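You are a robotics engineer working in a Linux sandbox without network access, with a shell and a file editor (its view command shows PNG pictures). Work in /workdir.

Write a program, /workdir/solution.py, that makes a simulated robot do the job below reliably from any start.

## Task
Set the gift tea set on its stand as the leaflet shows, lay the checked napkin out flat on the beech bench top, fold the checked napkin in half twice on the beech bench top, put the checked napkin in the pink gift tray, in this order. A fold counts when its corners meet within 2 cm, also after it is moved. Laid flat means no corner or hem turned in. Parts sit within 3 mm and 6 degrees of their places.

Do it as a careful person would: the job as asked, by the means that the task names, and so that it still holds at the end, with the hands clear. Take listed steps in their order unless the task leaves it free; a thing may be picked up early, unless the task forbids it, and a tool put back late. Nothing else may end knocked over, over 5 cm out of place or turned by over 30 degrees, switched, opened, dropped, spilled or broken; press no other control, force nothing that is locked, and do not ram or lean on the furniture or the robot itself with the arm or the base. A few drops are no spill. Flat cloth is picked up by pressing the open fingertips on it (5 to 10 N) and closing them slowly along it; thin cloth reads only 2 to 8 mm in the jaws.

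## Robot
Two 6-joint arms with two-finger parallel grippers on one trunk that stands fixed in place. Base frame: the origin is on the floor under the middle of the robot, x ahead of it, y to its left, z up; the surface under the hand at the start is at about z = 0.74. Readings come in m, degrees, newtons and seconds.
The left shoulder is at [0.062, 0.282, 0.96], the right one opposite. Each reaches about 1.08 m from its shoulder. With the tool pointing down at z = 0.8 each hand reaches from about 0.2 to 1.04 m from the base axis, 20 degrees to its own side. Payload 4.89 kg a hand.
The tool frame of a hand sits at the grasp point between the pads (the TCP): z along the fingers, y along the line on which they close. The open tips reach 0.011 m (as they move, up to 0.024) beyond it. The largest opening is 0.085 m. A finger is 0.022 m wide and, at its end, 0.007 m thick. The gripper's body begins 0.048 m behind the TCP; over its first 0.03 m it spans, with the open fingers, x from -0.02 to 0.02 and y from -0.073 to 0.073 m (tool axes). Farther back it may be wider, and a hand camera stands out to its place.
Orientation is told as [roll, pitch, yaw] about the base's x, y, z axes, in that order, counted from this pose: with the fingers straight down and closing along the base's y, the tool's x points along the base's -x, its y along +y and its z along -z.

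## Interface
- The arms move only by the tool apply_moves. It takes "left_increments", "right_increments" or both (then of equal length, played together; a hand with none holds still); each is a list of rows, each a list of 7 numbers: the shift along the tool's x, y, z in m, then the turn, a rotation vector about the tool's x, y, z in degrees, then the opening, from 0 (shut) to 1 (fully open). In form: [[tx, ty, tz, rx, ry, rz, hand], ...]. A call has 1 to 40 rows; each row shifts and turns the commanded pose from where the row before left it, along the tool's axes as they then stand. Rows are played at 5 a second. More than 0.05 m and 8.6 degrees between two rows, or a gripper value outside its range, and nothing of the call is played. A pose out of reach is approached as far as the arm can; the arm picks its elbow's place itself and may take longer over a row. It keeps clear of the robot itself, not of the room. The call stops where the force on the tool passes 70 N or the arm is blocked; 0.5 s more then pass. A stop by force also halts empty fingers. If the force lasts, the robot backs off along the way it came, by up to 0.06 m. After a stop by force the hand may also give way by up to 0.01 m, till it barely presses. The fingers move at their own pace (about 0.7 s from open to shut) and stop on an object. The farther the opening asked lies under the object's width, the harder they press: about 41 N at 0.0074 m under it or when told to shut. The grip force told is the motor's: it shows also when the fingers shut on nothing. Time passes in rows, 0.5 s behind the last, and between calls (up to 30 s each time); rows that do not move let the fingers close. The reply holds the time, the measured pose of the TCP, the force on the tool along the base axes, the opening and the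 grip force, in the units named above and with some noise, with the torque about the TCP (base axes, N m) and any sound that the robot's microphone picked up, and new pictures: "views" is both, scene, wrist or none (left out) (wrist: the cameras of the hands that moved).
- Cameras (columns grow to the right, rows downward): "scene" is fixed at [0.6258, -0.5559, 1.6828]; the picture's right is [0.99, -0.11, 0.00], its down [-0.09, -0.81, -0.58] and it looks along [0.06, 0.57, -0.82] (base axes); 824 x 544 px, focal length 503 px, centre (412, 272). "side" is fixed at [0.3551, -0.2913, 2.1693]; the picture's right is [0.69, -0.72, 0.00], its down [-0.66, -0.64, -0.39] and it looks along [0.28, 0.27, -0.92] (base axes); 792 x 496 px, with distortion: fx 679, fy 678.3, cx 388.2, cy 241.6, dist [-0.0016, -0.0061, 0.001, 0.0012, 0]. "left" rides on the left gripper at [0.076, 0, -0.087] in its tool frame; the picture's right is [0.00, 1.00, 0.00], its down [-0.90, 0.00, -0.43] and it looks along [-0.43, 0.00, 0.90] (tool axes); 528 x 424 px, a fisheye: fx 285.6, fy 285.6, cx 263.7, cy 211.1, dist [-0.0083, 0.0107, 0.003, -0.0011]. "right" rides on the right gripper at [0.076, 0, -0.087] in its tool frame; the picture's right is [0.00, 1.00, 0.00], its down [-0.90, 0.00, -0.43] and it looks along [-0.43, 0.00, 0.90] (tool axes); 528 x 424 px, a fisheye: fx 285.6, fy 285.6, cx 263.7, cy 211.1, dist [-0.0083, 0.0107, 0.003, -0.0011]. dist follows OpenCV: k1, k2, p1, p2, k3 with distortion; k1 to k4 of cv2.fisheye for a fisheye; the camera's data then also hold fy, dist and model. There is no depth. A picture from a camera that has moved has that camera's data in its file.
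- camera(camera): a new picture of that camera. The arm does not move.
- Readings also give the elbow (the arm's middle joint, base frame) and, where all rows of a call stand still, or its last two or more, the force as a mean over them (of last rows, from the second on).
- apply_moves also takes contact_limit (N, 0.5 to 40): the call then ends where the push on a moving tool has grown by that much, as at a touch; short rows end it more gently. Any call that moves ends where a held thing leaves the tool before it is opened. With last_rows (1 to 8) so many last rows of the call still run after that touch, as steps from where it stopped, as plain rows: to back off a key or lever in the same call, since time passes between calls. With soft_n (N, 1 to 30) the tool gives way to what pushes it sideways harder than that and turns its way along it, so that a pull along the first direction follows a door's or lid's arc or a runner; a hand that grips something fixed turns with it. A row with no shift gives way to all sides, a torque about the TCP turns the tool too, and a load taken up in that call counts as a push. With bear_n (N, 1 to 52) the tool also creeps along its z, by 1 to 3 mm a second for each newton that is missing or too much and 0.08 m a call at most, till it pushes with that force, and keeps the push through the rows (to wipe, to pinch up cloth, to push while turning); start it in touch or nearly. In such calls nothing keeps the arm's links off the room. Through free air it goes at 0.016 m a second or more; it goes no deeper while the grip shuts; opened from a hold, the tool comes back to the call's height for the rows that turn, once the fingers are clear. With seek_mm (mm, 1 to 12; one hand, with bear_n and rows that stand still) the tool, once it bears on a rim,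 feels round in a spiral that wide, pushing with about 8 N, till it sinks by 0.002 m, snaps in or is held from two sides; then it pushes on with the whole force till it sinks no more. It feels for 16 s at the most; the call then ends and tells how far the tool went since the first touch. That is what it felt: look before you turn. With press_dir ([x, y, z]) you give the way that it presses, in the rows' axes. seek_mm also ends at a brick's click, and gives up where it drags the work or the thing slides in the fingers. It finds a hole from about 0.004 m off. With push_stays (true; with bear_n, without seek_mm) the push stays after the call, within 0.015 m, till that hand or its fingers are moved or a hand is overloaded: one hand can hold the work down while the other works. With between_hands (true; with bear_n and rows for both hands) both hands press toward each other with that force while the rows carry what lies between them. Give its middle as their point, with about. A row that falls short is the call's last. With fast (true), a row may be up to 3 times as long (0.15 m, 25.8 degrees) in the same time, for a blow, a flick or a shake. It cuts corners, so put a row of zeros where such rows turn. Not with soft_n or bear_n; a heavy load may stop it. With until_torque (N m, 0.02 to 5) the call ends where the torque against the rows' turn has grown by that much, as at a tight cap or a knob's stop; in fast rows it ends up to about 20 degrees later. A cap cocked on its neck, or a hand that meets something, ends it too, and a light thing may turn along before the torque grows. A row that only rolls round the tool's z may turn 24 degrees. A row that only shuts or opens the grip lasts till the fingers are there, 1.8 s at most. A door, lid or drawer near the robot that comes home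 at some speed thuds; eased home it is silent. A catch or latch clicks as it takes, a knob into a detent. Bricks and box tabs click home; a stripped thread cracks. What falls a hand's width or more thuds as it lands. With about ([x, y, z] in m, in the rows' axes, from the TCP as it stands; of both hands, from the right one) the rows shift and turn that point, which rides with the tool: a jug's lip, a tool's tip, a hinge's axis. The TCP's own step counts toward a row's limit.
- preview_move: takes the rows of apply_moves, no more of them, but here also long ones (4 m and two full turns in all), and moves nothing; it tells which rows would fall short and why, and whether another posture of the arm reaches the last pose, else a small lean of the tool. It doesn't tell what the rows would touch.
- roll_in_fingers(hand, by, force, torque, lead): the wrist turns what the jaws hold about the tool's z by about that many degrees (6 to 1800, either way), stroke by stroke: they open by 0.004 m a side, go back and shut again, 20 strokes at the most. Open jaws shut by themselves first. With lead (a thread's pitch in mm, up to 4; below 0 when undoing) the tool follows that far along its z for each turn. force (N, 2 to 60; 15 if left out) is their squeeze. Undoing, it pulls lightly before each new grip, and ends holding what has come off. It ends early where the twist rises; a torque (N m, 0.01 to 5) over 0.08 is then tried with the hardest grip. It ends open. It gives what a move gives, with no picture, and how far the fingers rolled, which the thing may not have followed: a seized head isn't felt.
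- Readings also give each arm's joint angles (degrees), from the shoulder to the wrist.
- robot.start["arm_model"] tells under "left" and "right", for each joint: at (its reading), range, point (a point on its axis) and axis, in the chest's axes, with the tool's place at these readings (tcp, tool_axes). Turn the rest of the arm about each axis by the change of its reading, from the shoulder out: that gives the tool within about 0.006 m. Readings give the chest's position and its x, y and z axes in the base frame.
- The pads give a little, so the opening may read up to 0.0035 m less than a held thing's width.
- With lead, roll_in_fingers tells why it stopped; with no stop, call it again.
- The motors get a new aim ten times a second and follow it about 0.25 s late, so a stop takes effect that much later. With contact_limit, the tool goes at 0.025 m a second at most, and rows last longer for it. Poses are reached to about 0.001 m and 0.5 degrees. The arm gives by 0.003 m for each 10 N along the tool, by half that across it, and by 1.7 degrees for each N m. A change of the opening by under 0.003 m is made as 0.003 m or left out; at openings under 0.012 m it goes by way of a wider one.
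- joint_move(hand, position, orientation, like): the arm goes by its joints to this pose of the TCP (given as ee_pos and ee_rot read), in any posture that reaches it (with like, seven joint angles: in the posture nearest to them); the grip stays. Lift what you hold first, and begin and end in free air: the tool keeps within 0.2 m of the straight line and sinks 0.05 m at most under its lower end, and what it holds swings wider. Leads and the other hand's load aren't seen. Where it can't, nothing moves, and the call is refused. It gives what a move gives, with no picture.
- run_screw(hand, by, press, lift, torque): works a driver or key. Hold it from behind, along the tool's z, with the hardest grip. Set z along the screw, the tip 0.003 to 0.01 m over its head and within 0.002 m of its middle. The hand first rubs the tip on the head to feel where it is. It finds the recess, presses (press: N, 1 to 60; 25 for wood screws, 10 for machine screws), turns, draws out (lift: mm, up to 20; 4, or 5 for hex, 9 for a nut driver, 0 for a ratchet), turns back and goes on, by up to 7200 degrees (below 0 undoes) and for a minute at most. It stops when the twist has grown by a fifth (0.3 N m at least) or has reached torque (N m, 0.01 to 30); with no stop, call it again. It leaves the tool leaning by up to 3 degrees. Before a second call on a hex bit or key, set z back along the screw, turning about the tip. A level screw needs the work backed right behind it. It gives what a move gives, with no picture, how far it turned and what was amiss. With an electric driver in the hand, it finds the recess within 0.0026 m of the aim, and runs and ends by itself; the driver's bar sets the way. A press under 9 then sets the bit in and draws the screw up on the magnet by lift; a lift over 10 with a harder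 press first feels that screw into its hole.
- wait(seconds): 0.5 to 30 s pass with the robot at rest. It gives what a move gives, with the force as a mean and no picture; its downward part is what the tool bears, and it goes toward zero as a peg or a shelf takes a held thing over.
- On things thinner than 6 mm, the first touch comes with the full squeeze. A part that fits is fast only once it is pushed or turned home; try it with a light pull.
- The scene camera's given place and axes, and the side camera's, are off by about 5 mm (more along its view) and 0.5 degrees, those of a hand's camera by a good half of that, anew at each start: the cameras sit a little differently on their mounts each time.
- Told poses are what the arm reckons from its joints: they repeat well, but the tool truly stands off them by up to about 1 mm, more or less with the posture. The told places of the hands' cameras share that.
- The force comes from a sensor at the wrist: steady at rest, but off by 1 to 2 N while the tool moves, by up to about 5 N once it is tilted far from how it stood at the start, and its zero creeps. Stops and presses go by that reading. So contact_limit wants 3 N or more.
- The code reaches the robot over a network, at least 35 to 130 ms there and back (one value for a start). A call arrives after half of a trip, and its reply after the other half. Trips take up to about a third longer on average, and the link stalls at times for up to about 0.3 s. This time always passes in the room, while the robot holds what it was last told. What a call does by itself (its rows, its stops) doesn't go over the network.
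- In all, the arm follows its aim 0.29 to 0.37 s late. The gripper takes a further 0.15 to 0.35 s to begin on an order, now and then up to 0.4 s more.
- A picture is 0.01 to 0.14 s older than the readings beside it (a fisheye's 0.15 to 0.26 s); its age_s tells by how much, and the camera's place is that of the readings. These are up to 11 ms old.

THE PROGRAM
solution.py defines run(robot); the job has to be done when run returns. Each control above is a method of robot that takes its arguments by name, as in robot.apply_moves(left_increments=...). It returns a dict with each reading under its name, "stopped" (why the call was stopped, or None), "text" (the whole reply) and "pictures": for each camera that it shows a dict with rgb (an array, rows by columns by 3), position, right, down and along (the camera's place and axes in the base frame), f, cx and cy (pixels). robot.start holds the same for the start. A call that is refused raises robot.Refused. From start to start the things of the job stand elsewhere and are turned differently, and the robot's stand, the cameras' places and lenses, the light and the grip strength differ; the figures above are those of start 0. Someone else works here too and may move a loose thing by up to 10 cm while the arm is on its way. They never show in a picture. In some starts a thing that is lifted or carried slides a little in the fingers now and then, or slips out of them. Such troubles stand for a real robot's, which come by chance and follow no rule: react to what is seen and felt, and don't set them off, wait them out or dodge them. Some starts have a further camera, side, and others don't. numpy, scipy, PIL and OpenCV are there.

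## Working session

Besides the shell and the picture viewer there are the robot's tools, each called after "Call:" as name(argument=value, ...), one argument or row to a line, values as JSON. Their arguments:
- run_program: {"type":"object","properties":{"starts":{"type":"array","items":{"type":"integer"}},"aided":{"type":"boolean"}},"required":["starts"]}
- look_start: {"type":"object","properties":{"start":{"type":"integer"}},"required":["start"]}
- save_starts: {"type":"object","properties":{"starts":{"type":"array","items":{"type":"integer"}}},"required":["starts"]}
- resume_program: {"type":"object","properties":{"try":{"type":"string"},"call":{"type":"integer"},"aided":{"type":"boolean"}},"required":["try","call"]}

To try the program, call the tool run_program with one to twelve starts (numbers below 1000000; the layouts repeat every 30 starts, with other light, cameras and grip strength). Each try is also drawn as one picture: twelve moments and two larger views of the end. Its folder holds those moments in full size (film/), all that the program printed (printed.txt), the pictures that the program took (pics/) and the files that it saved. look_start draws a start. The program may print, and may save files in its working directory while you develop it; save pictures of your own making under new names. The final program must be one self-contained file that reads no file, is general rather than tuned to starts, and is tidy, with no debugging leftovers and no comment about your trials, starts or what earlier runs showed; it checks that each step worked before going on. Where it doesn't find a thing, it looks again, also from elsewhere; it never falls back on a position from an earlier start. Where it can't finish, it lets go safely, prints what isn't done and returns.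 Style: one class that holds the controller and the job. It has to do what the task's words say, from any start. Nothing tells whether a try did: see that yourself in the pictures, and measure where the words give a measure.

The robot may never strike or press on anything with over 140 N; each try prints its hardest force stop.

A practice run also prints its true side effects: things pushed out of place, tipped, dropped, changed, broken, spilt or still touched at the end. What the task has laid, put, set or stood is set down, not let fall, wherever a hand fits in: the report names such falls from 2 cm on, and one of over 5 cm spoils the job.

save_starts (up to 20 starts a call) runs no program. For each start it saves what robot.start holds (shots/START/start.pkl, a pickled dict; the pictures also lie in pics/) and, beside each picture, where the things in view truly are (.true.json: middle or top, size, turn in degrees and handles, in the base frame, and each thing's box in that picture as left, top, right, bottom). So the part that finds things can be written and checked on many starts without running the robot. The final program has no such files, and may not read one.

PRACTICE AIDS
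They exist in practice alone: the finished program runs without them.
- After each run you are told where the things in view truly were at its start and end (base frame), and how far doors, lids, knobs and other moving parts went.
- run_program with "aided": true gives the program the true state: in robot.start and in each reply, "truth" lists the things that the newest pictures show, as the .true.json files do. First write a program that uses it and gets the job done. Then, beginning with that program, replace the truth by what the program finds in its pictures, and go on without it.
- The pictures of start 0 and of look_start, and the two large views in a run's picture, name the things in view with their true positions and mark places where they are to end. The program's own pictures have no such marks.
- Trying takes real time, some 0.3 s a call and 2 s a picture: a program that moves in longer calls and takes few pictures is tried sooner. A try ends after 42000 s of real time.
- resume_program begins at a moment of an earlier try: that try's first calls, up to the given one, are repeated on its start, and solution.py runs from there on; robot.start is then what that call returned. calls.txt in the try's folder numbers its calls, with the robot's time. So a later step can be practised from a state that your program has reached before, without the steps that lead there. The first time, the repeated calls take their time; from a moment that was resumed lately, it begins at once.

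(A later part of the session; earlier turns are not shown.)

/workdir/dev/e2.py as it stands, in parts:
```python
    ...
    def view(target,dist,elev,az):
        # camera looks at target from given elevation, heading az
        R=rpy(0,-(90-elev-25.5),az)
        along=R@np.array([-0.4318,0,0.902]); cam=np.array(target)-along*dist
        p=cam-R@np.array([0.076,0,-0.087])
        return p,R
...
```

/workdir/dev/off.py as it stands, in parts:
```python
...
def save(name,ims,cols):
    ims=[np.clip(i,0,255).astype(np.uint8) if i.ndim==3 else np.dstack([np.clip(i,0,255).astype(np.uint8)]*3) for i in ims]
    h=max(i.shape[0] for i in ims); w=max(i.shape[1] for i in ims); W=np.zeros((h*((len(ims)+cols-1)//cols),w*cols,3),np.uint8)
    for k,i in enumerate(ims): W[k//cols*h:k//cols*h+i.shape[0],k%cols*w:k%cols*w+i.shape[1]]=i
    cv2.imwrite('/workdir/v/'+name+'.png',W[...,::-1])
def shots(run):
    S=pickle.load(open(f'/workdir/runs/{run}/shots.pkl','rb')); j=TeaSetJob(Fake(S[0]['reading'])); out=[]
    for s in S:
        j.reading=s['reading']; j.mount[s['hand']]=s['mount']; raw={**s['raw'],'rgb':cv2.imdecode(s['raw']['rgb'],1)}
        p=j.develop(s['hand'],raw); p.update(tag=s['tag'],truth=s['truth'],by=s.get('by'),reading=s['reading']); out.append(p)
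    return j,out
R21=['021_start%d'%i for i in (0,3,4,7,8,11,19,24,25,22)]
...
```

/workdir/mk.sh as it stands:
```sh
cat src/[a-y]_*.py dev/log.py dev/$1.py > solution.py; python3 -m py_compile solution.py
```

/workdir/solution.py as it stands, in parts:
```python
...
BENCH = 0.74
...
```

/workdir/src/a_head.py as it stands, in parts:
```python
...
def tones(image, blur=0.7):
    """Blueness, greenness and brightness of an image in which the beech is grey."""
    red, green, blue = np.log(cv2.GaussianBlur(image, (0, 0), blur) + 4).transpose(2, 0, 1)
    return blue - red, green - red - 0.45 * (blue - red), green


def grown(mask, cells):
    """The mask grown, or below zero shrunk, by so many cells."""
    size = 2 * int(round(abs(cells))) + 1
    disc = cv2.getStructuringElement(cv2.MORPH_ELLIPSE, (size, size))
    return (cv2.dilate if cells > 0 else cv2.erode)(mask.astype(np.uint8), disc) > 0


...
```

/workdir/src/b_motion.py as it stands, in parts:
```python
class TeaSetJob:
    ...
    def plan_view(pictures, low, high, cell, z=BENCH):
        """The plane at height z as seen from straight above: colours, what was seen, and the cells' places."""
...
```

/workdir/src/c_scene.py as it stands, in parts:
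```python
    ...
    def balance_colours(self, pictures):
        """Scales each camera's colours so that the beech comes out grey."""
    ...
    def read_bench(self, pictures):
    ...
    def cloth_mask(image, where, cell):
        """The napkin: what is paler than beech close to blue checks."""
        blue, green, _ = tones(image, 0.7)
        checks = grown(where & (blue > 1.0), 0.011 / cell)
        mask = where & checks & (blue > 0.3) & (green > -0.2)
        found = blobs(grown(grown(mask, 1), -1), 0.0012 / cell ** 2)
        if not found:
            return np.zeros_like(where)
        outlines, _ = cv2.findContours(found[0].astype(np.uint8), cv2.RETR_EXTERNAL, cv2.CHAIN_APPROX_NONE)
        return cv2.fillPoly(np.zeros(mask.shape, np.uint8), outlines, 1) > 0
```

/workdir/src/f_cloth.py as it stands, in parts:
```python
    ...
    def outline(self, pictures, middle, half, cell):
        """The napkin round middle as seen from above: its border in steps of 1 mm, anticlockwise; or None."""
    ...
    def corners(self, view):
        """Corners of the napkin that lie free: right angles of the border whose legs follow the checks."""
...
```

```bash
cd /workdir && cat src/f_cloth.py; cat dev/log.py dev/m2.py dev/off.py
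```

```text
    # ------------------------------------------------------------------ seeing the napkin

    def outline(self, pictures, middle, half, cell):
        """The napkin round middle as seen from above: its border in steps of 1 mm, anticlockwise; or None."""
        image, seen, places = self.plan_view(pictures, middle - half, middle + half, cell, BENCH + 0.002)
        on_bench = (places[..., 0] > self.front) & (places[..., 1] > self.right_edge)
        mask = self.cloth_mask(image, seen & on_bench, cell)
        if not mask.any():
            return None
        cells = cv2.findContours(mask.astype(np.uint8), cv2.RETR_EXTERNAL, cv2.CHAIN_APPROX_NONE)[0][0][:, 0, ::-1]
        border = gaussian_filter1d(places[cells[:, 0], cells[:, 1]], 0.0012 / cell, axis=0, mode="wrap")
        border = border if np.cross(border, np.roll(border, -1, 0))[:, 2].sum() > 0 else border[::-1]
        way = np.r_[0, np.cumsum(np.linalg.norm(np.diff(border, axis=0), axis=1))]
        border = np.column_stack([np.interp(np.arange(0, way[-1], 0.001), way, column) for column in border.T])
        seen[[0, -1]] = seen[:, [0, -1]] = False
        slopes = np.gradient(tones(image, 0.001 / cell)[0])
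        weave = (slopes[0] + 1j * slopes[1]) ** 4 / (slopes[0] ** 2 + slopes[1] ** 2 + 1e-9) ** 1.5
        inner = grown(mask, -0.003 / cell)
        return {"border": border, "area": mask.sum() * cell ** 2, "middle": level(places[mask].mean(0), BENCH),
                "cut": places[mask & grown(~seen & on_bench, 3)], "inner": places[inner], "weave": weave[inner],
                "hidden": places[~seen | ~on_bench][::3]}

    def see_napkin(self, hands=("right", "left"), distance=0.44, whole=True):
        """The napkin's outline, from further viewpoints until all of it is in the pictures."""
        pictures, target, view = [], self.napkin, None
        for attempt in range(4):
            if target is not None:
                picture = self.look(hands, target, distance if attempt == 0 else 0.34, tilts=(5, 18, 30, 42))
                pictures += [picture] if picture else []
                view = self.outline(pictures, self.napkin, 0.36, 0.00125)
            if view is None and whole:
                pictures = self.overview(0.04 * attempt)
                view = self.outline(pictures, np.array([0.65, 0.0, BENCH]), 0.6, 0.002)
            if view is not None:
                self.napkin = view["middle"]
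                if len(view["cut"]) < 10 or not whole:
                    break
                target = level(view["cut"][len(view["cut"]) // 2] + self.napkin, 2 * BENCH) / 2
        if view is None:
            raise Trouble("the napkin was not found")
        return view

    @staticmethod
    def line_through(points):
        middle = points.mean(0)
        direction = np.linalg.svd(points - middle, full_matrices=False)[2][0]
        return middle, direction * np.sign(direction @ (points[-1] - points[0]))

    @staticmethod
    def crossing(a, b):
        return a[0] + a[1] * np.cross(b[0] - a[0], b[1])[2] / np.cross(a[1], b[1])[2]

    def corners(self, view):
        """Corners of the napkin that lie free: right angles of the border whose legs follow the checks."""
        border, found = view["border"], []
        for near, far in ((5, 26), (15, 42)):
            legs = [np.roll(border, -s * far, 0) - np.roll(border, -s * near, 0) for s in (1, -1)]
            opening = np.degrees(np.arctan2(np.cross(*legs)[:, 2], (legs[0] * legs[1]).sum(1)))
            crooked = 2 * (far - near) - 1000 * sum(np.linalg.norm(leg, axis=1) for leg in legs)
            chord = np.linalg.norm(np.roll(border, near, 0) - np.roll(border, -near, 0), axis=1)
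            cost = np.abs(opening - 90) / 20 + crooked / 1.5
            candidates = np.flatnonzero(cost < 1.3)
            for i in candidates[np.argsort(cost[candidates] + 0.3 * chord[candidates] / (0.001 * near))]:
                lines = [self.line_through(border[(i + s * np.arange(near, far)) % len(border)]) for s in (1, -1)]
                point, inward = self.crossing(*lines), unit(lines[0][1] + lines[1][1])
                if any(np.linalg.norm(point - corner["point"]) < 0.025 for corner in found):
                    continue
                weave = view["weave"][np.linalg.norm(view["inner"] - point - 0.027 * inward, axis=1) < 0.02]
                aligned = -(weave.sum() * (inward[0] - 1j * inward[1]) ** 4).real / (np.abs(weave).sum() + 1e-9)
                around = border[(i + np.arange(-20, 21)) % len(border)]
                tip = around[(around @ inward).argmin()]
                hidden = len(view["hidden"]) and np.linalg.norm(view["hidden"] - tip, axis=1).min() < 0.012
                if aligned > 0.35 and not hidden:
                    found.append({"point": point, "tip": tip, "inward": inward, "hems": [line[1] for line in lines],
                                  "quality": aligned - 0.3 * cost[i] - 20 * np.linalg.norm(point - tip)})
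        return sorted(found, key=lambda corner: -corner["quality"])

    def quadrangle(self, view):
        """The four-sided figure that the border follows: its corners, how much each lacks, and the deepest bay."""
        border = view["border"]
        middle, yaw, sides = rectangle(border)
        lines, bay = [], 0.0
        for k in range(4):
            out, along = heading(yaw + 90 * k), heading(yaw + 90 * k + 90)
            depth, offset = sides[k % 2] / 2 - (border - middle) @ out, (border - middle) @ along
            stretch = (np.abs(offset) < sides[1 - k % 2] / 2 - 0.035) & (depth < min(sides) / 2)
            if stretch.sum() < 40:
                return None
            points = border[stretch][np.argsort(offset[stretch])]
            keep = np.ones(len(points), bool)
            for _ in range(3):
                line = self.line_through(points[keep])
                inside = (points - line[0]) @ np.cross(UP, line[1])
                keep = inside <= max(0.002, np.median(inside))
            lines.append(line)
            bay = max(bay, inside.max())
        points = np.array([self.crossing(a, b) for a, b in zip(lines, lines[1:] + lines[:1])])
        return {"points": points, "lack": np.linalg.norm(border - points[:, None], axis=-1).min(1), "bay": bay,
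                "sides": np.linalg.norm(np.roll(points, -1, 0) - points, axis=1)}

    # ------------------------------------------------------------------ handling the napkin

    GATHER = 0.036

    def pinch_poses(self, tip, inward, axes):
        """Poses above the spot, with the fingers down astride the napkin's border, and with them shut."""
        half = self.GATHER / 2 + 0.003
        opening = 2 * half / JAWS
        down = self.touching(level(tip + (self.GATHER - half) * inward, BENCH + 0.004), axes, opening)
        return (down[0] + 0.08 * UP, axes), down, (down[0] + 0.7 * half * inward, axes)

    def pinch(self, spots):
        """Pinches the napkin at spots (hand -> tip, inward, axes); the inner finger stays where it is set down."""
        opening = (self.GATHER + 0.006) / JAWS
        self.travel({hand: self.pinch_poses(*spot)[0] for hand, spot in spots.items()}, opening, BENCH + 0.08)
        poses = {}
        for hand, (tip, inward, axes) in spots.items():
            view = self.outline([self.shoot(hand)], tip, 0.07, 0.0007)
            near = view["border"][np.linalg.norm(view["border"] - tip, axis=1) < 0.02] if view else []
            if len(near) < 10:
                raise Trouble("the napkin is not where it was seen")
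            tip = near[(near @ inward + 0.4 * np.abs((near - tip) @ np.cross(UP, inward))).argmin()]
            poses[hand] = self.pinch_poses(tip, inward, axes)
        self.move({hand: [self.to(down[0] + 0.02 * UP), self.to(*down, rows=2)] for hand, (_, down, _) in poses.items()}, 0.03)
        self.move({hand: [self.to(rows=4), self.to(self.pose(hand)[0] + shut[0] - down[0], opening=0.12, rows=4), self.to(opening=0)]
                   for hand, (_, down, shut) in poses.items()}, bear_n=7)
        self.move({hand: [self.to(self.pose(hand)[0] + 0.02 * UP, rows=2)] for hand in spots})
        self.log('pinched',{h:(self.width(h),self.reading[h+'_gripper_force']) for h in spots})
        if not all(self.holds_cloth(hand) for hand in spots):
            raise Trouble("a pinch came up empty")

    def holds_cloth(self, hand):
        return self.opening[hand] < 0.05 and self.width(hand) > 0.0007

    def pinch_ways(self, hand, tip, inward, leans=(0, 20, -20)):
        """Tool axes with which that hand can pinch there."""
        sides = [s * np.cross(UP, inward) for s in (1, -1)]
        ways = [tool(side, side, lean) for lean in leans for side in sides]
        return [axes for axes in ways if all(reach(hand, *pose) for pose in self.pinch_poses(tip, inward, axes))
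                and self.clear({hand: self.pinch_poses(tip, inward, axes)[1]}, 0.5)]

    def follow(self, stations, step=0.03, opening=None):
        self.move({hand: [self.to(*station[hand], opening) for station in stations] for hand in stations[0]}, step)

    def let_go(self, outward):
        """Opens the leaning fingers a little and draws them off the corners (hand -> outward direction)."""
        ways = {}
        for hand, direction in outward.items():
            p = self.pose(hand)[0]
            ways[hand] = [self.to(p + 0.003 * UP, opening=0.14), self.to(rows=2), self.to(p + 0.035 * direction + 0.006 * UP, rows=3),
                          self.to(p + 0.035 * direction + 0.05 * UP, rows=2)]
        self.move(ways)

    def put_down(self):
        """Brings whatever cloth the hands still hold back onto the bench and lets go of it there."""
        holders = [hand for hand in SIDE if self.holds_cloth(hand)]
        for hand in SIDE:
            if hand not in holders and len(holders) == 1:
                self.go(hand, self.to(opening=0.3), self.to(self.pose(hand)[0] + 0.04 * UP))
                self.park(hand)
        if holders and max(self.pose(hand)[0][2] for hand in holders) > BENCH + 0.07:
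            places = {hand: np.array([self.front + 0.3, self.lane + 0.1 * SIDE[hand] * (len(holders) - 1), BENCH + 0.035]) for hand in holders}
            self.move({hand: [self.to(level(places[hand], BENCH + 0.22), tool(self.pose(hand)[1][:, 0])), self.to(places[hand])] for hand in holders}, 0.03)
            self.napkin = np.array([self.front + 0.2, self.lane, BENCH])
        for hand in SIDE:
            if self.opening[hand] < 0.3 or self.pose(hand)[0][2] < BENCH + 0.06:
                self.go(hand, self.to(opening=0.3), self.to(rows=2), self.to(self.pose(hand)[0] + 0.05 * UP, rows=3))

    def trail(self, twist):
        """The right hand lifts the napkin by what it holds and draws it out along the bench."""
        side, back = heading(180 + twist), heading(270)
        path = ((0.0, 0.425), (0.03, 0.35), (0.1, 0.24), (0.22, 0.1), (0.3, 0.035), (0.33, 0.015))
        p, axes = self.pose("right")
        for x, top in itertools.product((0.2, 0.14), (0.425, 0.39, 0.35)):
            start = np.array([self.front + x, max(self.lane + 0.05, self.right_edge + 0.39), BENCH])
            stations = [{"right": (p + 0.05 * UP + 0.02 * unit(level(start - p)), axes)},
                        {"right": self.touching(level(start + 0.06 * back, BENCH + 0.25), tool(side))}]
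            stations += [{"right": self.touching(start + d * back + min(z, top) * UP, tool(side, back, 35))} for d, z in path]
            if self.passable(stations):
                self.follow(stations[:3], 0.045)
                self.follow(stations[3:], 0.035)
                self.napkin = start + 0.09 * back
                return
        raise Trouble("no way to draw the napkin out")

    def spread_stations(self, sides, gap, style):
        """Stations of both hands as they hang the napkin before the bench's edge and draw it onto the top."""
        hang_bearing, hang_lean, diagonal, lean = style

        def station(x, z, share):
            poses = {}
            for hand, side in sides.items():
                s, roll = SIDE[hand], diagonal * share
                axes = tool(side * heading(s * (90 + roll)), heading(s * (hang_bearing + share * (diagonal - hang_bearing))),
                            hang_lean + share * (lean - hang_lean))
                poses[hand] = self.touching(np.array([self.front + x, self.lane + s * gap / 2, BENCH + z]), axes)
            return poses

        return [station(*step) for step in ((0.12, 0.31, 0), (-0.05, 0.31, 0), (-0.05, 0.2, 0), (0.03, 0.17, 0), (0.14, 0.1, 0.3),
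                                            (0.24, 0.035, 0.75), (0.305, 0.008, 1), (0.325, 0.006, 1))]

    def plan_spread(self, poses, sides):
        """Stations from these pinches up to the hang, and the style of spreading; or None."""
        tips = {hand: p + TIP * axes[:, 2] for hand, (p, axes) in poses.items()}
        across = level(tips["left"] - tips["right"])
        gap, middle = np.clip(np.linalg.norm(across), 0.19, 0.22), (tips["left"] + tips["right"]) / 2
        middle = (middle + [self.front + 0.12, self.lane, BENCH]) / 2
        rise = [{hand: (p + 0.05 * UP, axes) for hand, (p, axes) in poses.items()}, {}]
        for hand, side in sides.items():
            out = SIDE[hand] * unit(across)
            rise[1][hand] = self.touching(level(middle + out * gap / 2, BENCH + 0.2), tool(side * out, out, 20))
        for end, hang in itertools.product(((45, 45), (30, 42), (45, 32), (15, 35), (60, 35)), ((90, 30), (45, 35), (10, 30))):
            stations = self.spread_stations(sides, 0.25, hang + end)
            if self.clear(stations[-1]) and self.carriable(rise + stations):
                return rise, hang + end, gap
        return None

    def spread(self, sides):
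        """With a corner in each hand: pulls the hem straight and lays the napkin out."""
        plan = self.plan_spread({hand: self.pose(hand) for hand in SIDE}, sides)
        if plan is None:
            raise Trouble("no way to spread the napkin")
        rise, style, gap = plan
        self.follow(rise + self.spread_stations(sides, gap, style)[:1], 0.04)
        pulls = []
        for gap in (gap, *np.arange(gap + 0.012, 0.275, 0.008)):
            self.follow(self.spread_stations(sides, gap, style)[:1])
            self.move({hand: [self.to(rows=3)] for hand in SIDE})
            pulls.append((self.force("right") - self.force("left"))[1] / 2)
            if pulls[-1] - pulls[0] > 0.8:
                break
        self.log('gap',gap,np.array(pulls),style,sides)
        stations = self.spread_stations(sides, gap - 0.004, style)
        self.follow(stations[1:3], 0.035)
        self.follow(stations[3:], 0.025)
        self.let_go({hand: heading(SIDE[hand] * style[2]) for hand in SIDE})
        self.napkin = np.array([self.front + 0.2, self.lane, BENCH])

    @staticmethod
    def hem_toward(corner, point):
        return min(corner["hems"], key=lambda hem: angle(hem, point - corner["point"]))

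    def spread_by_pair(self, corners):
        """Spreads the napkin from two of the corners that a hem joins. False if there is no such pair in reach."""
        pairs = []
        for a, b in itertools.permutations(corners, 2):
            across = a["point"] - b["point"]
            hems = {"left": self.hem_toward(a, b["point"]), "right": self.hem_toward(b, a["point"])}
            stray = max(angle(hems["left"], -across), angle(hems["right"], across))
            if 0.19 < np.linalg.norm(across) < 0.315 and stray < 35 and unit(across)[1] > -0.35:
                rank = a["quality"] + b["quality"] - stray / 40 + 0.5 * np.sign(np.cross(a["inward"] + b["inward"], across)[2])
                pairs.append((rank + 0.3 * unit(across)[1], {"left": a, "right": b}, hems))
        for _, pair, hems in sorted(pairs, key=lambda entry: -entry[0]):
            ways = [self.pinch_ways(hand, pair[hand]["tip"], pair[hand]["inward"]) for hand in SIDE]
            for both in itertools.product(*ways):
                spots = {hand: (pair[hand]["tip"], pair[hand]["inward"], axes) for hand, axes in zip(SIDE, both)}
                poses = {hand: self.pinch_poses(*spot)[2] for hand, spot in spots.items()}
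                sides = {hand: -np.sign(spots[hand][2][:, 0] @ hems[hand]) for hand in SIDE}
                if self.free(poses) and self.plan_spread(poses, sides):
                    self.log('pair',[(c['tip'],c['inward']) for c in pair.values()])
                    self.park(*SIDE) if not self.route({hand: self.pinch_poses(*spot)[0] for hand, spot in spots.items()}, BENCH + 0.08) else None
                    self.pinch(spots)
                    self.spread(sides)
                    return True
        return False

    def take_second(self, corners):
        """With the napkin drawn out by the right hand: the left takes one of these corners and both spread it."""
        held = self.pose("right")
        for corner in corners:
            hem = self.hem_toward(corner, level(held[0], BENCH))
            for axes in self.pinch_ways("left", corner["tip"], corner["inward"]):
                poses = self.pinch_poses(corner["tip"], corner["inward"], axes)
                sides = {"left": -np.sign(axes[:, 0] @ hem), "right": np.sign(held[1][0, 0] * corner["inward"][0])}
                if self.route({"left": poses[0]}, BENCH + 0.08) and self.plan_spread({"left": poses[2], "right": held}, sides):
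                    self.log('second',corner['tip'],corner['inward'],corner['quality'])
                    self.pinch({"left": (corner["tip"], corner["inward"], axes)})
                    self.spread(sides)
                    return True
        return False

    @staticmethod
    def border_spots(view, rank):
        """Points of the border that stick out, as corners, the best by rank first."""
        border = view["border"]
        ahead, behind = np.roll(border, -18, 0) - border, np.roll(border, 18, 0) - border
        spots = []
        for i in np.argsort(-rank(border) - 40 * np.cross(ahead, behind)[:, 2]):
            if len(spots) < 8 and all(np.linalg.norm(border[i] - spot["tip"]) > 0.04 for spot in spots):
                spots.append({"point": border[i], "tip": border[i], "inward": unit(np.cross(UP, ahead[i] - behind[i])),
                              "hems": [unit(ahead[i]), unit(behind[i])], "quality": 0.0})
        return spots

    def open_out(self, view, corners, attempt):
        """Draws the napkin out by one corner until a neighbouring corner shows, then spreads it by both."""
        spots = corners[attempt % 2:] + corners[:attempt % 2]
        spots += self.border_spots(view, lambda points: np.linalg.norm(points - view["middle"], axis=1))
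        self.park("left")
        for k, spot in enumerate(spots):
            ways = [axes for axes in self.pinch_ways("right", spot["tip"], spot["inward"])
                    if self.route({"right": self.pinch_poses(spot["tip"], spot["inward"], axes)[0]}, BENCH + 0.08)]
            if ways and spot["tip"][0] > self.front + 0.012:
                break
        else:
            raise Trouble("the napkin is out of reach")
        self.log('first',k,len(corners),spot['tip'],spot['quality'])
        self.pinch({"right": (spot["tip"], spot["inward"], min(ways[:2], key=lambda axes: axes[:, 1] @ spot["inward"]))})
        for twist in (0, 55, -55) if k < len(corners) else (0,):
            self.park("left")
            self.trail(twist)
            if k >= len(corners):
                break
            view = self.see_napkin(["left"], 0.36, whole=False)
            held = level(self.pose("right")[0] + TIP * self.pose("right")[1][:, 2], BENCH)
            if self.take_second([corner for corner in self.corners(view) if 0.19 < np.linalg.norm(corner["tip"] - held) < 0.3
                                 and angle(self.hem_toward(corner, held), held - corner["point"]) < 35]):
                return
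        else:
            if self.take_second(self.border_spots(view, lambda points: 0.5 * np.abs(points[:, 0] - held[0])
                                                  - np.abs(np.linalg.norm(points - held, axis=1) - 0.25))[:3]):
                return
        self.let_go({"right": heading(270)})
        self.napkin = self.napkin + 0.04 * heading(270)

    def smooth(self, corner, inward, layers=1):
        """One hand holds the napkin down while the other strokes a turned corner outward."""
        for wiper, lean, skew, side, distance, bearing in itertools.product(
                SIDE, (35, 25), (0, 25, -25), (1, -1), (0.24, 0.3), (0, 90, 180, 270)):
            holder, out = OTHER[wiper], -inward
            axes = tool(side * np.cross(UP, turn(UP, skew) @ out), turn(UP, skew) @ out, lean)
            hold = self.touching(level(corner + distance * inward, BENCH + 0.005), tool(heading(bearing)), 0.25)
            stroke = [self.touching(level(corner + d * inward, BENCH + z), axes)
                      for low in (0.0055, 0.0035) for d, z in ((0.07, 0.04), (0.07, low), (-0.012, low), (-0.012, 0.04))]
            above = {wiper: stroke[0], holder: (hold[0] + 0.04 * UP, hold[1])}
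            if all(self.free({wiper: pose, holder: hold}) and self.clear({wiper: pose, holder: hold}) for pose in stroke[1:4]) and self.route(above):
                break
        else:
            return False
        self.travel(above, 0.25)
        self.move({holder: [self.to(*hold, rows=3)], wiper: [self.to(opening=0.0, rows=3)]})
        self.go(holder, self.to(rows=5), bear_n=8, push_stays=True)
        self.follow([{wiper: pose} for pose in stroke[1:]], 0.012)
        self.move({holder: [self.to(*above[holder], rows=3)], wiper: [self.to(opening=0.3)]})
        return True

    def lay_out(self):
        """Gets the napkin to lie flat, and returns its four corners."""
        strokes = 0
        for attempt in range(16):
            try:
                view = self.see_napkin()
                shape = self.quadrangle(view)
                self.log('area',view['area']/0.09,shape)
                if shape and shape["bay"] < 0.012 and np.abs(shape["sides"] - NAPKIN).max() < 0.018:
                    points, worst = shape["points"], shape["lack"].argmax()
                    if shape["lack"][worst] < 0.008:
                        return points
                    if strokes < 3 and shape["lack"][worst] < 0.045:
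                        strokes += 1
                        if self.smooth(points[worst], unit(points.mean(0) - points[worst])):
                            continue
                strokes = 0
                corners = self.corners(view)
                if not self.spread_by_pair(corners):
                    self.open_out(view, corners, attempt)
            except Trouble as trouble:
                self.log('TROUBLE',trouble)
                self.put_down()
        raise Trouble("the napkin could not be laid flat")

    def make_room(self):
        """Chooses the strip of bench for the napkin and slides the tray out of it."""
        ends = [place[0][1] - np.abs(turn(UP, place[1])[1, :2]) @ size[:2] for place, size in ((self.stand, STAND), (self.board, BOARD))]
        self.lane = min(ends[0] - 0.235, ends[1] - 0.22, 0.0)
        self.slide_tray(np.array([self.front + 0.565, self.right_edge + 0.135, BENCH]), 0.0)


import pickle, time, traceback
class Dev(TeaSetJob):
    def __init__(self, robot):
        super().__init__(robot); self.shots=[]; self.tag=''; self.truth={}; self.note(robot.start); self.lines=open('log.txt','w')
    def note(self,r):
        T={}
        for t in r.get('truth') or []: T.setdefault(t['name'],[]).append(t)
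        for k,v in T.items():
            if k!='gift teacup' or len(v)>=len(self.truth.get(k,[])): self.truth[k]=v
        self.seen_truth=T
    def log(self,*a):
        with np.printoptions(precision=4,suppress=True): print(self.reading['time_s'],*a,file=self.lines,flush=True)
    def shoot(self,hand):
        r=self.robot.camera(camera=hand); self.note(r); raw=dict(r['pictures'][hand])
        self.shots.append(dict(hand=hand,raw={**raw,'rgb':cv2.imencode('.png',raw['rgb'])[1]},tag=self.tag,truth=self.seen_truth,mount=self.mount[hand],reading={k:v for k,v in self.reading.items() if k not in('pictures','truth','text','arm_model')}))
        import sys; f=sys._getframe(1); names=[]
        while f and len(names)<4: names.append(f.f_code.co_name); f=f.f_back
        self.shots[-1]['by']=names
        nap=self.seen_truth.get('checked napkin')
        self.log('shot',len(self.shots)-1,hand,names[:3],(nap[0]['own_corners'],nap[0]['lies_open']) if nap and self.tag=='cloth' else '')
        return self.develop(hand,raw)
    def finish(self): pickle.dump(self.shots,open('shots.pkl','wb'))
def run(robot):
    j=Dev(robot)
    try: main(j)
    except Exception: print(traceback.format_exc()[-700:]); j.log(traceback.format_exc())
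    j.finish()
def main(j):
    j.survey(); j.park('left'); j.make_room(); j.tag='cloth'
    old=j.lay_out
    print(j.lay_out().round(3).tolist())
import pickle,sys,glob,json
src=''.join(open(f).read() for f in sorted(glob.glob('/workdir/src/[a-y]_*.py')))
exec(compile(src,'all','exec'))
class Fake:
    def __init__(s,start): s.start=start
def job(i): return TeaSetJob(Fake(pickle.load(open(f'/workdir/shots/{i}/start.pkl','rb'))))
def save(name,ims,cols):
    ims=[np.clip(i,0,255).astype(np.uint8) if i.ndim==3 else np.dstack([np.clip(i,0,255).astype(np.uint8)]*3) for i in ims]
    h=max(i.shape[0] for i in ims); w=max(i.shape[1] for i in ims); W=np.zeros((h*((len(ims)+cols-1)//cols),w*cols,3),np.uint8)
    for k,i in enumerate(ims): W[k//cols*h:k//cols*h+i.shape[0],k%cols*w:k%cols*w+i.shape[1]]=i
    cv2.imwrite('/workdir/v/'+name+'.png',W[...,::-1])
def shots(run):
    S=pickle.load(open(f'/workdir/runs/{run}/shots.pkl','rb')); j=TeaSetJob(Fake(S[0]['reading'])); out=[]
    for s in S:
        j.reading=s['reading']; j.mount[s['hand']]=s['mount']; raw={**s['raw'],'rgb':cv2.imdecode(s['raw']['rgb'],1)}
        p=j.develop(s['hand'],raw); p.update(tag=s['tag'],truth=s['truth'],by=s.get('by'),reading=s['reading']); out.append(p)
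    return j,out
R21=['021_start%d'%i for i in (0,3,4,7,8,11,19,24,25,22)]
def target(p,D=0.165): t,A=p['tool']; return t+A@(CAMERA+D*np.array([-0.259,0,0.966]))
def crop(p,c,r=50,s=2):
    u,v=project(p,np.array(c,float)); return cv2.resize(cv2.getRectSubPix(p['rgb'],(2*r,2*r),(float(u),float(v))),None,fx=s,fy=s,interpolation=cv2.INTER_CUBIC)
```

```bash
cd /workdir && cat > dev/t_mask.py <<'EOF'
exec(open('dev/off.py').read())
ims=[]
for run in R21:
    j,P=shots(run); S=[p for p in P if p['tag']=='survey' or 'overview' in (p['by'] or [])][:4]
    j.balance_colours(S); j.read_bench(S)
    nap=[t for p in S for t in p['truth'].get('checked napkin',[])]
    c=np.array(nap[0].get('middle',nap[0].get('top')))
    img,seen,pl=j.plan_view(S,c-0.2,c+0.2,0.00125,BENCH+0.002)
    b,g,_=tones(img)
    ims.append(img)
    print(run,nap[0]['own_corners'],nap[0]['lies_open'])
save('mask',ims,5)
EOF
python3 dev/t_mask.py
```

```text
Traceback (most recent call last):
  File "/workdir/dev/t_mask.py", line 8, in <module>
    img,seen,pl=j.plan_view(S,c-0.2,c+0.2,0.00125,BENCH+0.002)
                              ~^~~~
TypeError: unsupported operand type(s) for -: 'NoneType' and 'float'
```

View /workdir/v/mask.png

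```text
The path /workdir/v/mask.png does not exist. Please provide a valid path.
```

```bash
cd /workdir && python3 - <<'EOF'
exec(open('dev/off.py').read())
j,P=shots(R21[0])
for p in P[:4]:
    print(p['truth'].get('checked napkin'))
print(P[0]['truth'].keys())
for k,v in P[5]['truth'].items(): print(k,v[0])
EOF
```

```text
[{'name': 'checked napkin', 'centre': [0.654, 0.094, 0.761], 'corners': [[0.559, 0.181, 0.741], [0.596, 0.009, 0.741], [0.765, 0.105, 0.741], [0.734, 0.197, 0.753]], 'top_z': 0.804, 'own_corners': [[0.59, 0.073, 0.74], [0.684, 0.013, 0.745], [0.765, 0.105, 0.741], [0.559, 0.181, 0.741]], 'lies_open': 0.34}]
[{'name': 'checked napkin', 'centre': [0.654, 0.094, 0.761], 'corners': [[0.559, 0.181, 0.741], [0.596, 0.009, 0.741], [0.765, 0.105, 0.741], [0.734, 0.197, 0.753]], 'top_z': 0.804, 'own_corners': [[0.59, 0.073, 0.74], [0.684, 0.013, 0.745], [0.765, 0.105, 0.741], [0.559, 0.181, 0.741]], 'lies_open': 0.34}]
[{'name': 'checked napkin', 'centre': [0.654, 0.094, 0.761], 'corners': [[0.559, 0.181, 0.741], [0.596, 0.009, 0.741], [0.765, 0.105, 0.741], [0.734, 0.197, 0.753]], 'top_z': 0.804, 'own_corners': [[0.59, 0.073, 0.74], [0.684, 0.013, 0.745], [0.765, 0.105, 0.741], [0.559, 0.181, 0.741]], 'lies_open': 0.34}]
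[{'name': 'checked napkin', 'centre': [0.654, 0.094, 0.761], 'corners': [[0.559, 0.181, 0.741], [0.596, 0.009, 0.741], [0.765, 0.105, 0.741], [0.734, 0.197, 0.753]], 'top_z': 0.804, 'own_corners': [[0.59, 0.073, 0.74], [0.684, 0.013, 0.745], [0.765, 0.105, 0.741], [0.559, 0.181, 0.741]], 'lies_open': 0.34}]
dict_keys(['tea set stand', 'gift teapot', 'coiled teapot lid', 'gift teacup', 'checked napkin', 'beech bench top', 'tray', 'pink gift tray', 'board of tea things'])
tea set stand {'name': 'tea set stand', 'centre': [0.565, 0.295, 0.747], 'size': [0.2, 0.116, 0.014], 'yaw': -86.0, 'tilt': 0, 'foot_top_z': [0.74, 0.754]}
gift teapot {'name': 'gift teapot', 'centre': [0.808, 0.175, 0.757], 'size': [0.069, 0.037, 0.047], 'yaw': 9.0, 'tilt': 93, 'foot_top_z': [0.73, 0.783]}
coiled teapot lid {'name': 'coiled teapot lid', 'centre': [0.752, 0.293, 0.759], 'size': [0.023, 0.023, 0.026], 'yaw': -90.0, 'tilt': 0, 'foot_top_z': [0.746, 0.772]}
gift teacup {'name': 'gift teacup', 'centre': [0.757, 0.474, 0.756], 'size': [0.033, 0.03, 0.023], 'yaw': 49.0, 'tilt': 42, 'foot_top_z': [0.733, 0.779]}
checked napkin {'name': 'checked napkin', 'centre': [0.654, 0.094, 0.761], 'corners': [[0.559, 0.181, 0.741], [0.596, 0.009, 0.741], [0.765, 0.105, 0.741], [0.734, 0.197, 0.753]], 'top_z': 0.804, 'own_corners': [[0.59, 0.073, 0.74], [0.684, 0.013, 0.745], [0.765, 0.105, 0.741], [0.559, 0.181, 0.741]], 'lies_open': 0.34}
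beech bench top {'name': 'beech bench top', 'top': [0.83, 0.245, 0.74], 'size': [1.25, 0.78], 'yaw': -90.0}
tray {'name': 'tray', 'top': [0.625, -0.258, 0.744], 'size': [0.212, 0.212], 'yaw': -87.0}
board of tea things {'name': 'board of tea things', 'centre': [0.72, 0.345, 0.746], 'size': [0.23, 0.14, 0.013], 'yaw': -90.0, 'tilt': 0, 'foot_top_z': [0.74, 0.753]}
pink gift tray {'name': 'pink gift tray', 'centre': [0.625, -0.258, 0.751], 'size': [0.22, 0.22, 0.022], 'yaw': -87.0, 'tilt': 0, 'foot_top_z': [0.74, 0.762]}
```

```bash
cd /workdir && cat > dev/t_mask.py <<'EOF'
exec(open('dev/off.py').read())
ims=[]
for run in R21[:10]:
    j,P=shots(run); S=[p for p in P if p['tag']=='survey' or 'overview' in (p['by'] or [])][:4]
    j.balance_colours(S); j.read_bench(S)
    img,seen,pl=j.plan_view(S,(0.3,-0.5),(1.0,0.6),0.002,BENCH+0.002)
    b,g,_=tones(img)
    if run in (R21[0],R21[5],R21[7],R21[8]): ims+= [img[::-1,::-1],(b*200)[::-1,::-1],(cv2.morphologyEx(b,cv2.MORPH_TOPHAT,np.ones((7,7)))*500)[::-1,::-1]]
save('mask',ims,3)
EOF
python3 dev/t_mask.py
```

```text
(no output)
```

View /workdir/v/mask.png

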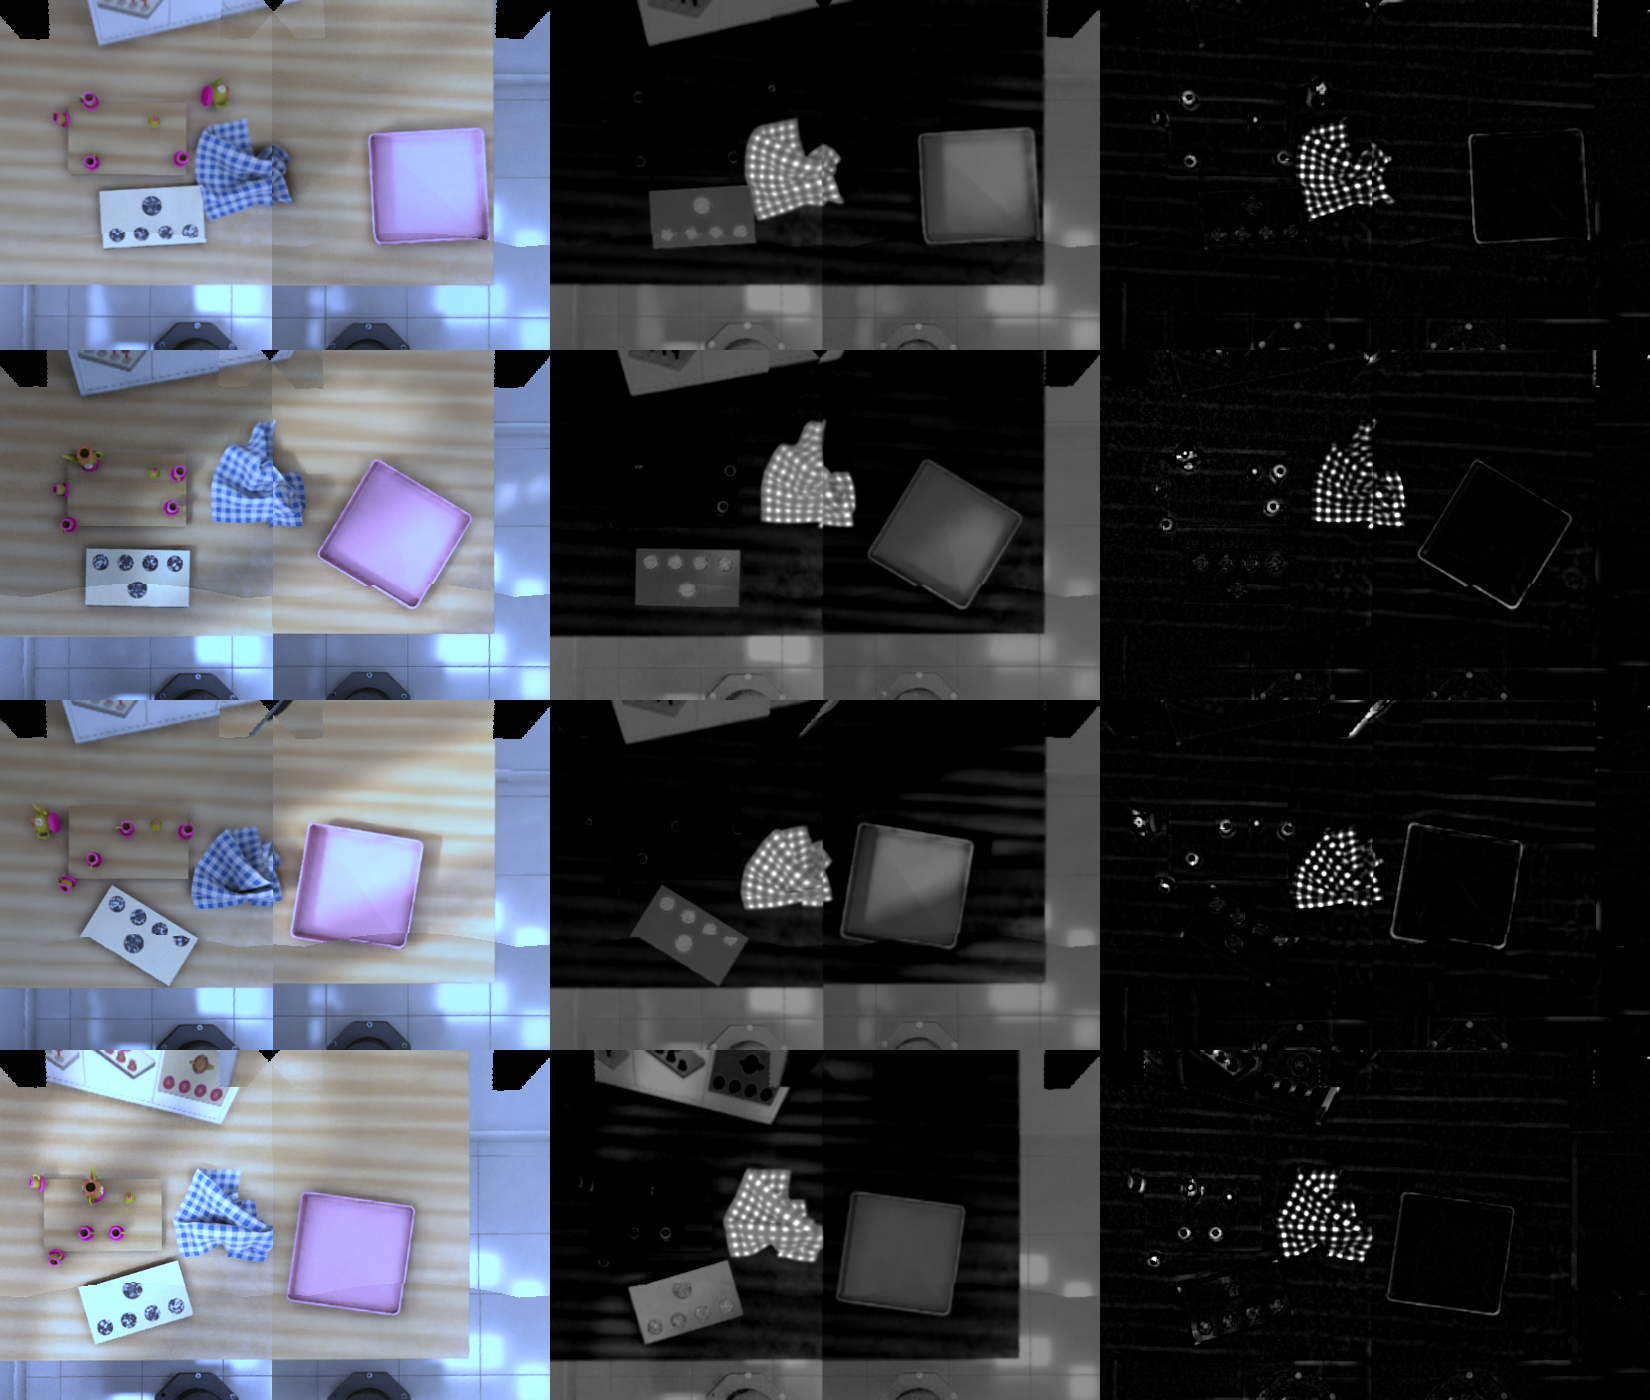

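```bash
cd /workdir && python3 - <<'EOF'
s=open('src/c_scene.py').read()
s=s.replace("""        checks = grown(where & (blue > 1.0), 0.011 / cell)
        mask = where & checks & (blue > 0.3) & (green > -0.2)
""","""        bluer = cv2.morphologyEx(blue, cv2.MORPH_TOPHAT, np.ones((2 * int(0.008 / cell) + 1,) * 2))
        checks = grown(where & (blue > 0.68) & (bluer > 0.15) & (green > -0.15), 0.013 / cell)
        mask = where & checks & (blue > 0.27) & (green > -0.15)
""")
open('src/c_scene.py','w').write(s)
EOF
cat > dev/t_mask.py <<'EOF'
exec(open('dev/off.py').read())
ims=[]
def draw(j,pics,view,cs,c,half=0.2,cell=0.00125,own=None):
    img,seen,pl=j.plan_view(pics,c-half,c+half,cell,BENCH+0.002)
    img=np.ascontiguousarray(np.clip(img,0,255).astype(np.uint8))
    px=lambda p:(int(round((p[1]-c[1]+half)/cell)),int(round((p[0]-c[0]+half)/cell)))
    if view:
        for b in view['border'][::2]: cv2.circle(img,px(b),0,(255,0,0))
    for k in cs:
        cv2.line(img,px(k['tip']),px(k['tip']+0.03*k['inward']),(255,255,0),2); cv2.circle(img,px(k['point']),3,(255,255,0))
    for o in own or []: cv2.circle(img,px(o),5,(0,255,0))
    return img[::-1,::-1]
if __name__=='__main__':
  for run in R21[:10]:
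    j,P=shots(run); S=P[:4]
    j.balance_colours(S); j.read_bench(S)
    nap=[t for p in S for t in p['truth'].get('checked napkin',[])][0]
    c=j.napkin
    S=sorted(S,key=lambda p:np.linalg.norm(p['position']-c))[:1]
    v=j.outline(S,c,0.36,0.00125)
    cs=j.corners(v)
    print(run,len(cs),[round(k['quality'],2) for k in cs])
    ims.append(draw(j,S,v,cs,c,own=nap['own_corners']))
  save('mask',ims,5)
EOF
python3 dev/t_mask.py
```

```text
021_start0 0 []
021_start3 0 []
021_start4 0 []
021_start7 0 []
021_start8 0 []
021_start11 0 []
021_start19 0 []
021_start24 0 []
021_start25 0 []
021_start22 0 []
```

View /workdir/v/mask.png

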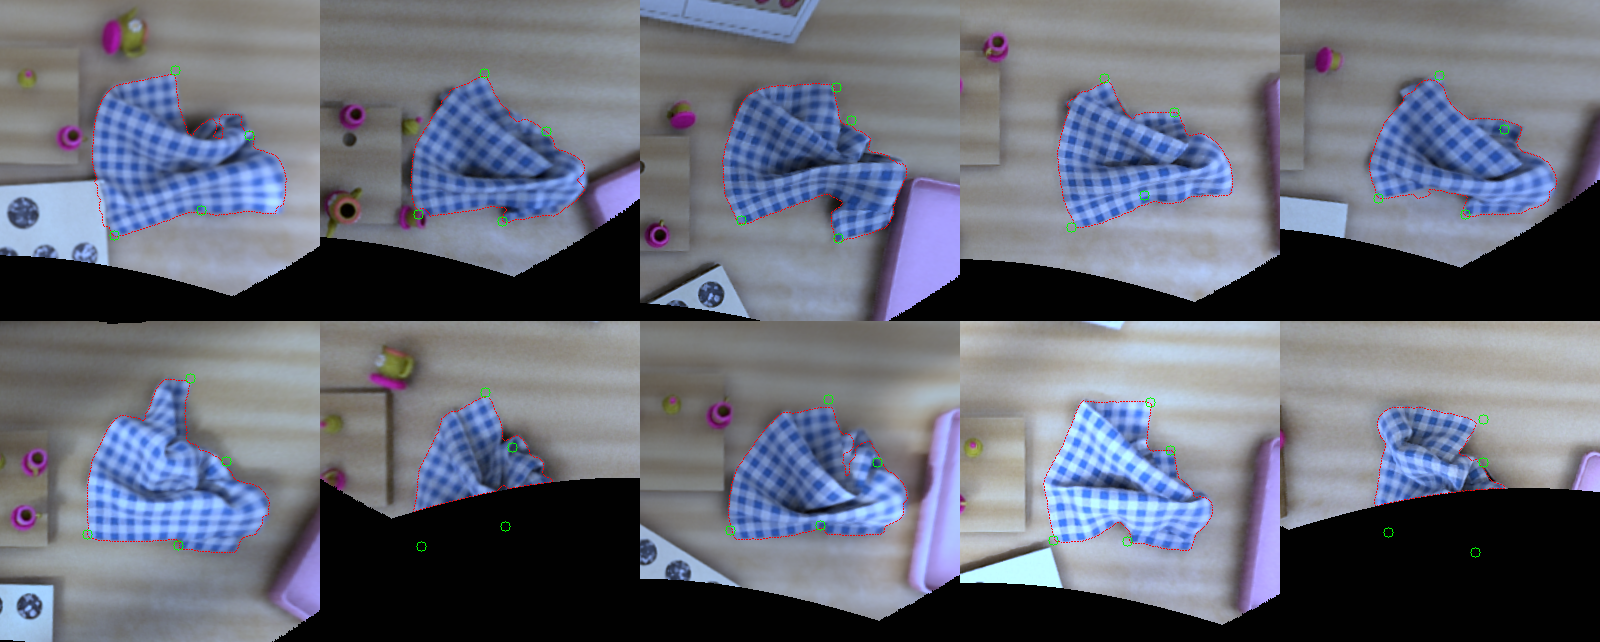

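```bash
cd /workdir && python3 - <<'EOF'
s=open('src/f_cloth.py').read()
s=s.replace("""        slopes = np.gradient(tones(image, 0.001 / cell)[0])
        weave = (slopes[0] + 1j * slopes[1]) ** 4 / (slopes[0] ** 2 + slopes[1] ** 2 + 1e-9) ** 1.5
        inner = grown(mask, -0.003 / cell)
""","""        (xx, xy), (_, yy) = (np.gradient(slope) for slope in np.gradient(tones(image, 0.002 / cell)[0]))
        weave = (xx - yy + 2j * xy) ** 2 / (np.hypot(xx - yy, 2 * xy) + 1e-9)
        inner = grown(mask, -0.005 / cell)
""")
open('src/f_cloth.py','w').write(s)
EOF
python3 dev/t_mask.py
```

```text
021_start0 3 [np.float64(0.27), np.float64(0.21), np.float64(-0.03)]
021_start3 2 [np.float64(0.29), np.float64(0.03)]
021_start4 3 [np.float64(0.42), np.float64(0.21), np.float64(0.16)]
021_start7 2 [np.float64(0.26), np.float64(0.04)]
021_start8 2 [np.float64(0.13), np.float64(-0.08)]
021_start11 1 [np.float64(0.14)]
021_start19 1 [np.float64(0.25)]
021_start24 2 [np.float64(0.14), np.float64(-0.01)]
021_start25 1 [np.float64(0.03)]
021_start22 0 []
```

View /workdir/v/mask.png

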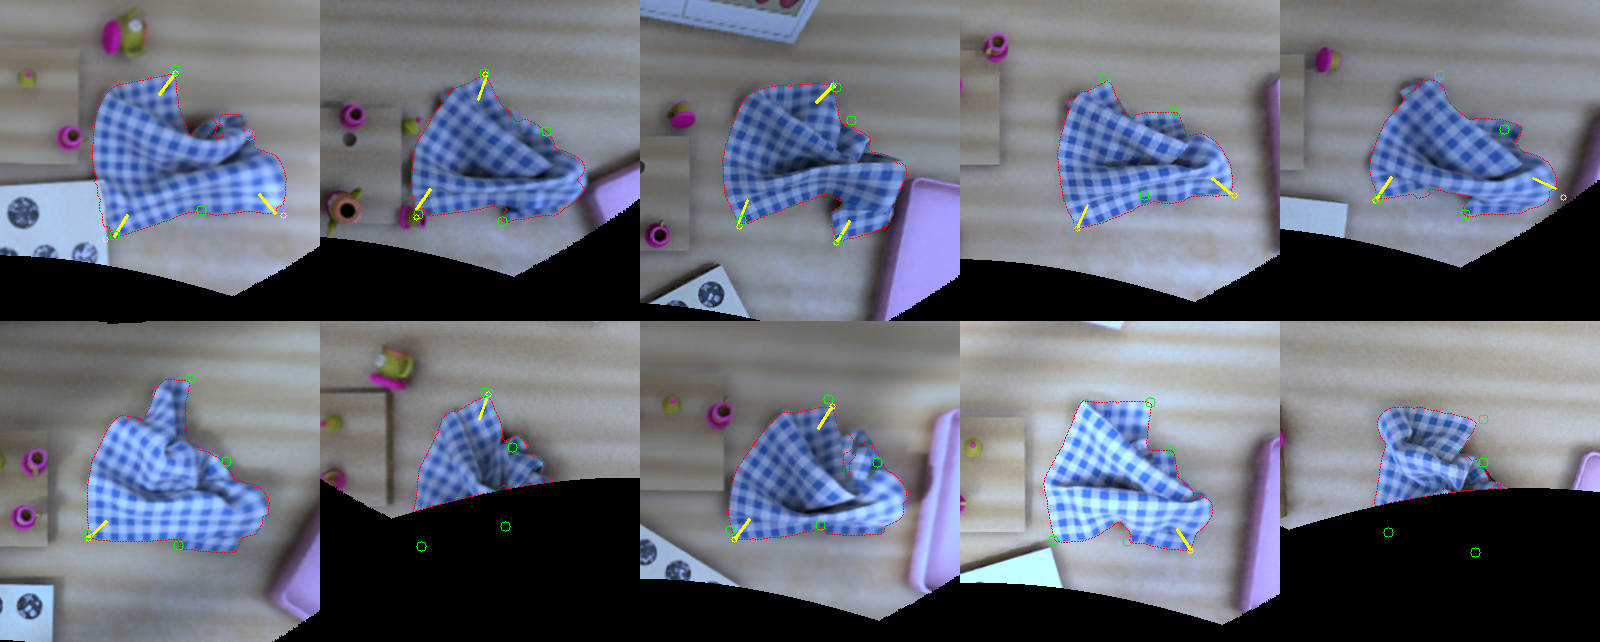

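```bash
cd /workdir && python3 - <<'EOF'
s=open('src/f_cloth.py').read()
s=s.replace("if aligned > 0.35 and not hidden:","if aligned > 0.25 and not hidden:")
open('src/f_cloth.py','w').write(s)
EOF
python3 dev/t_mask.py; sh mk.sh m2
```

```text
021_start0 3 [np.float64(0.27), np.float64(0.21), np.float64(-0.03)]
021_start3 2 [np.float64(0.29), np.float64(0.03)]
021_start4 3 [np.float64(0.42), np.float64(0.21), np.float64(0.16)]
021_start7 3 [np.float64(0.26), np.float64(0.13), np.float64(-0.11)]
021_start8 4 [np.float64(0.07), np.float64(-0.08), np.float64(-0.15), np.float64(-0.23)]
021_start11 2 [np.float64(0.14), np.float64(0.09)]
021_start19 1 [np.float64(0.25)]
021_start24 2 [np.float64(0.14), np.float64(0.05)]
021_start25 3 [np.float64(0.15), np.float64(0.03), np.float64(0.0)]
021_start22 1 [np.float64(-0.08)]
```

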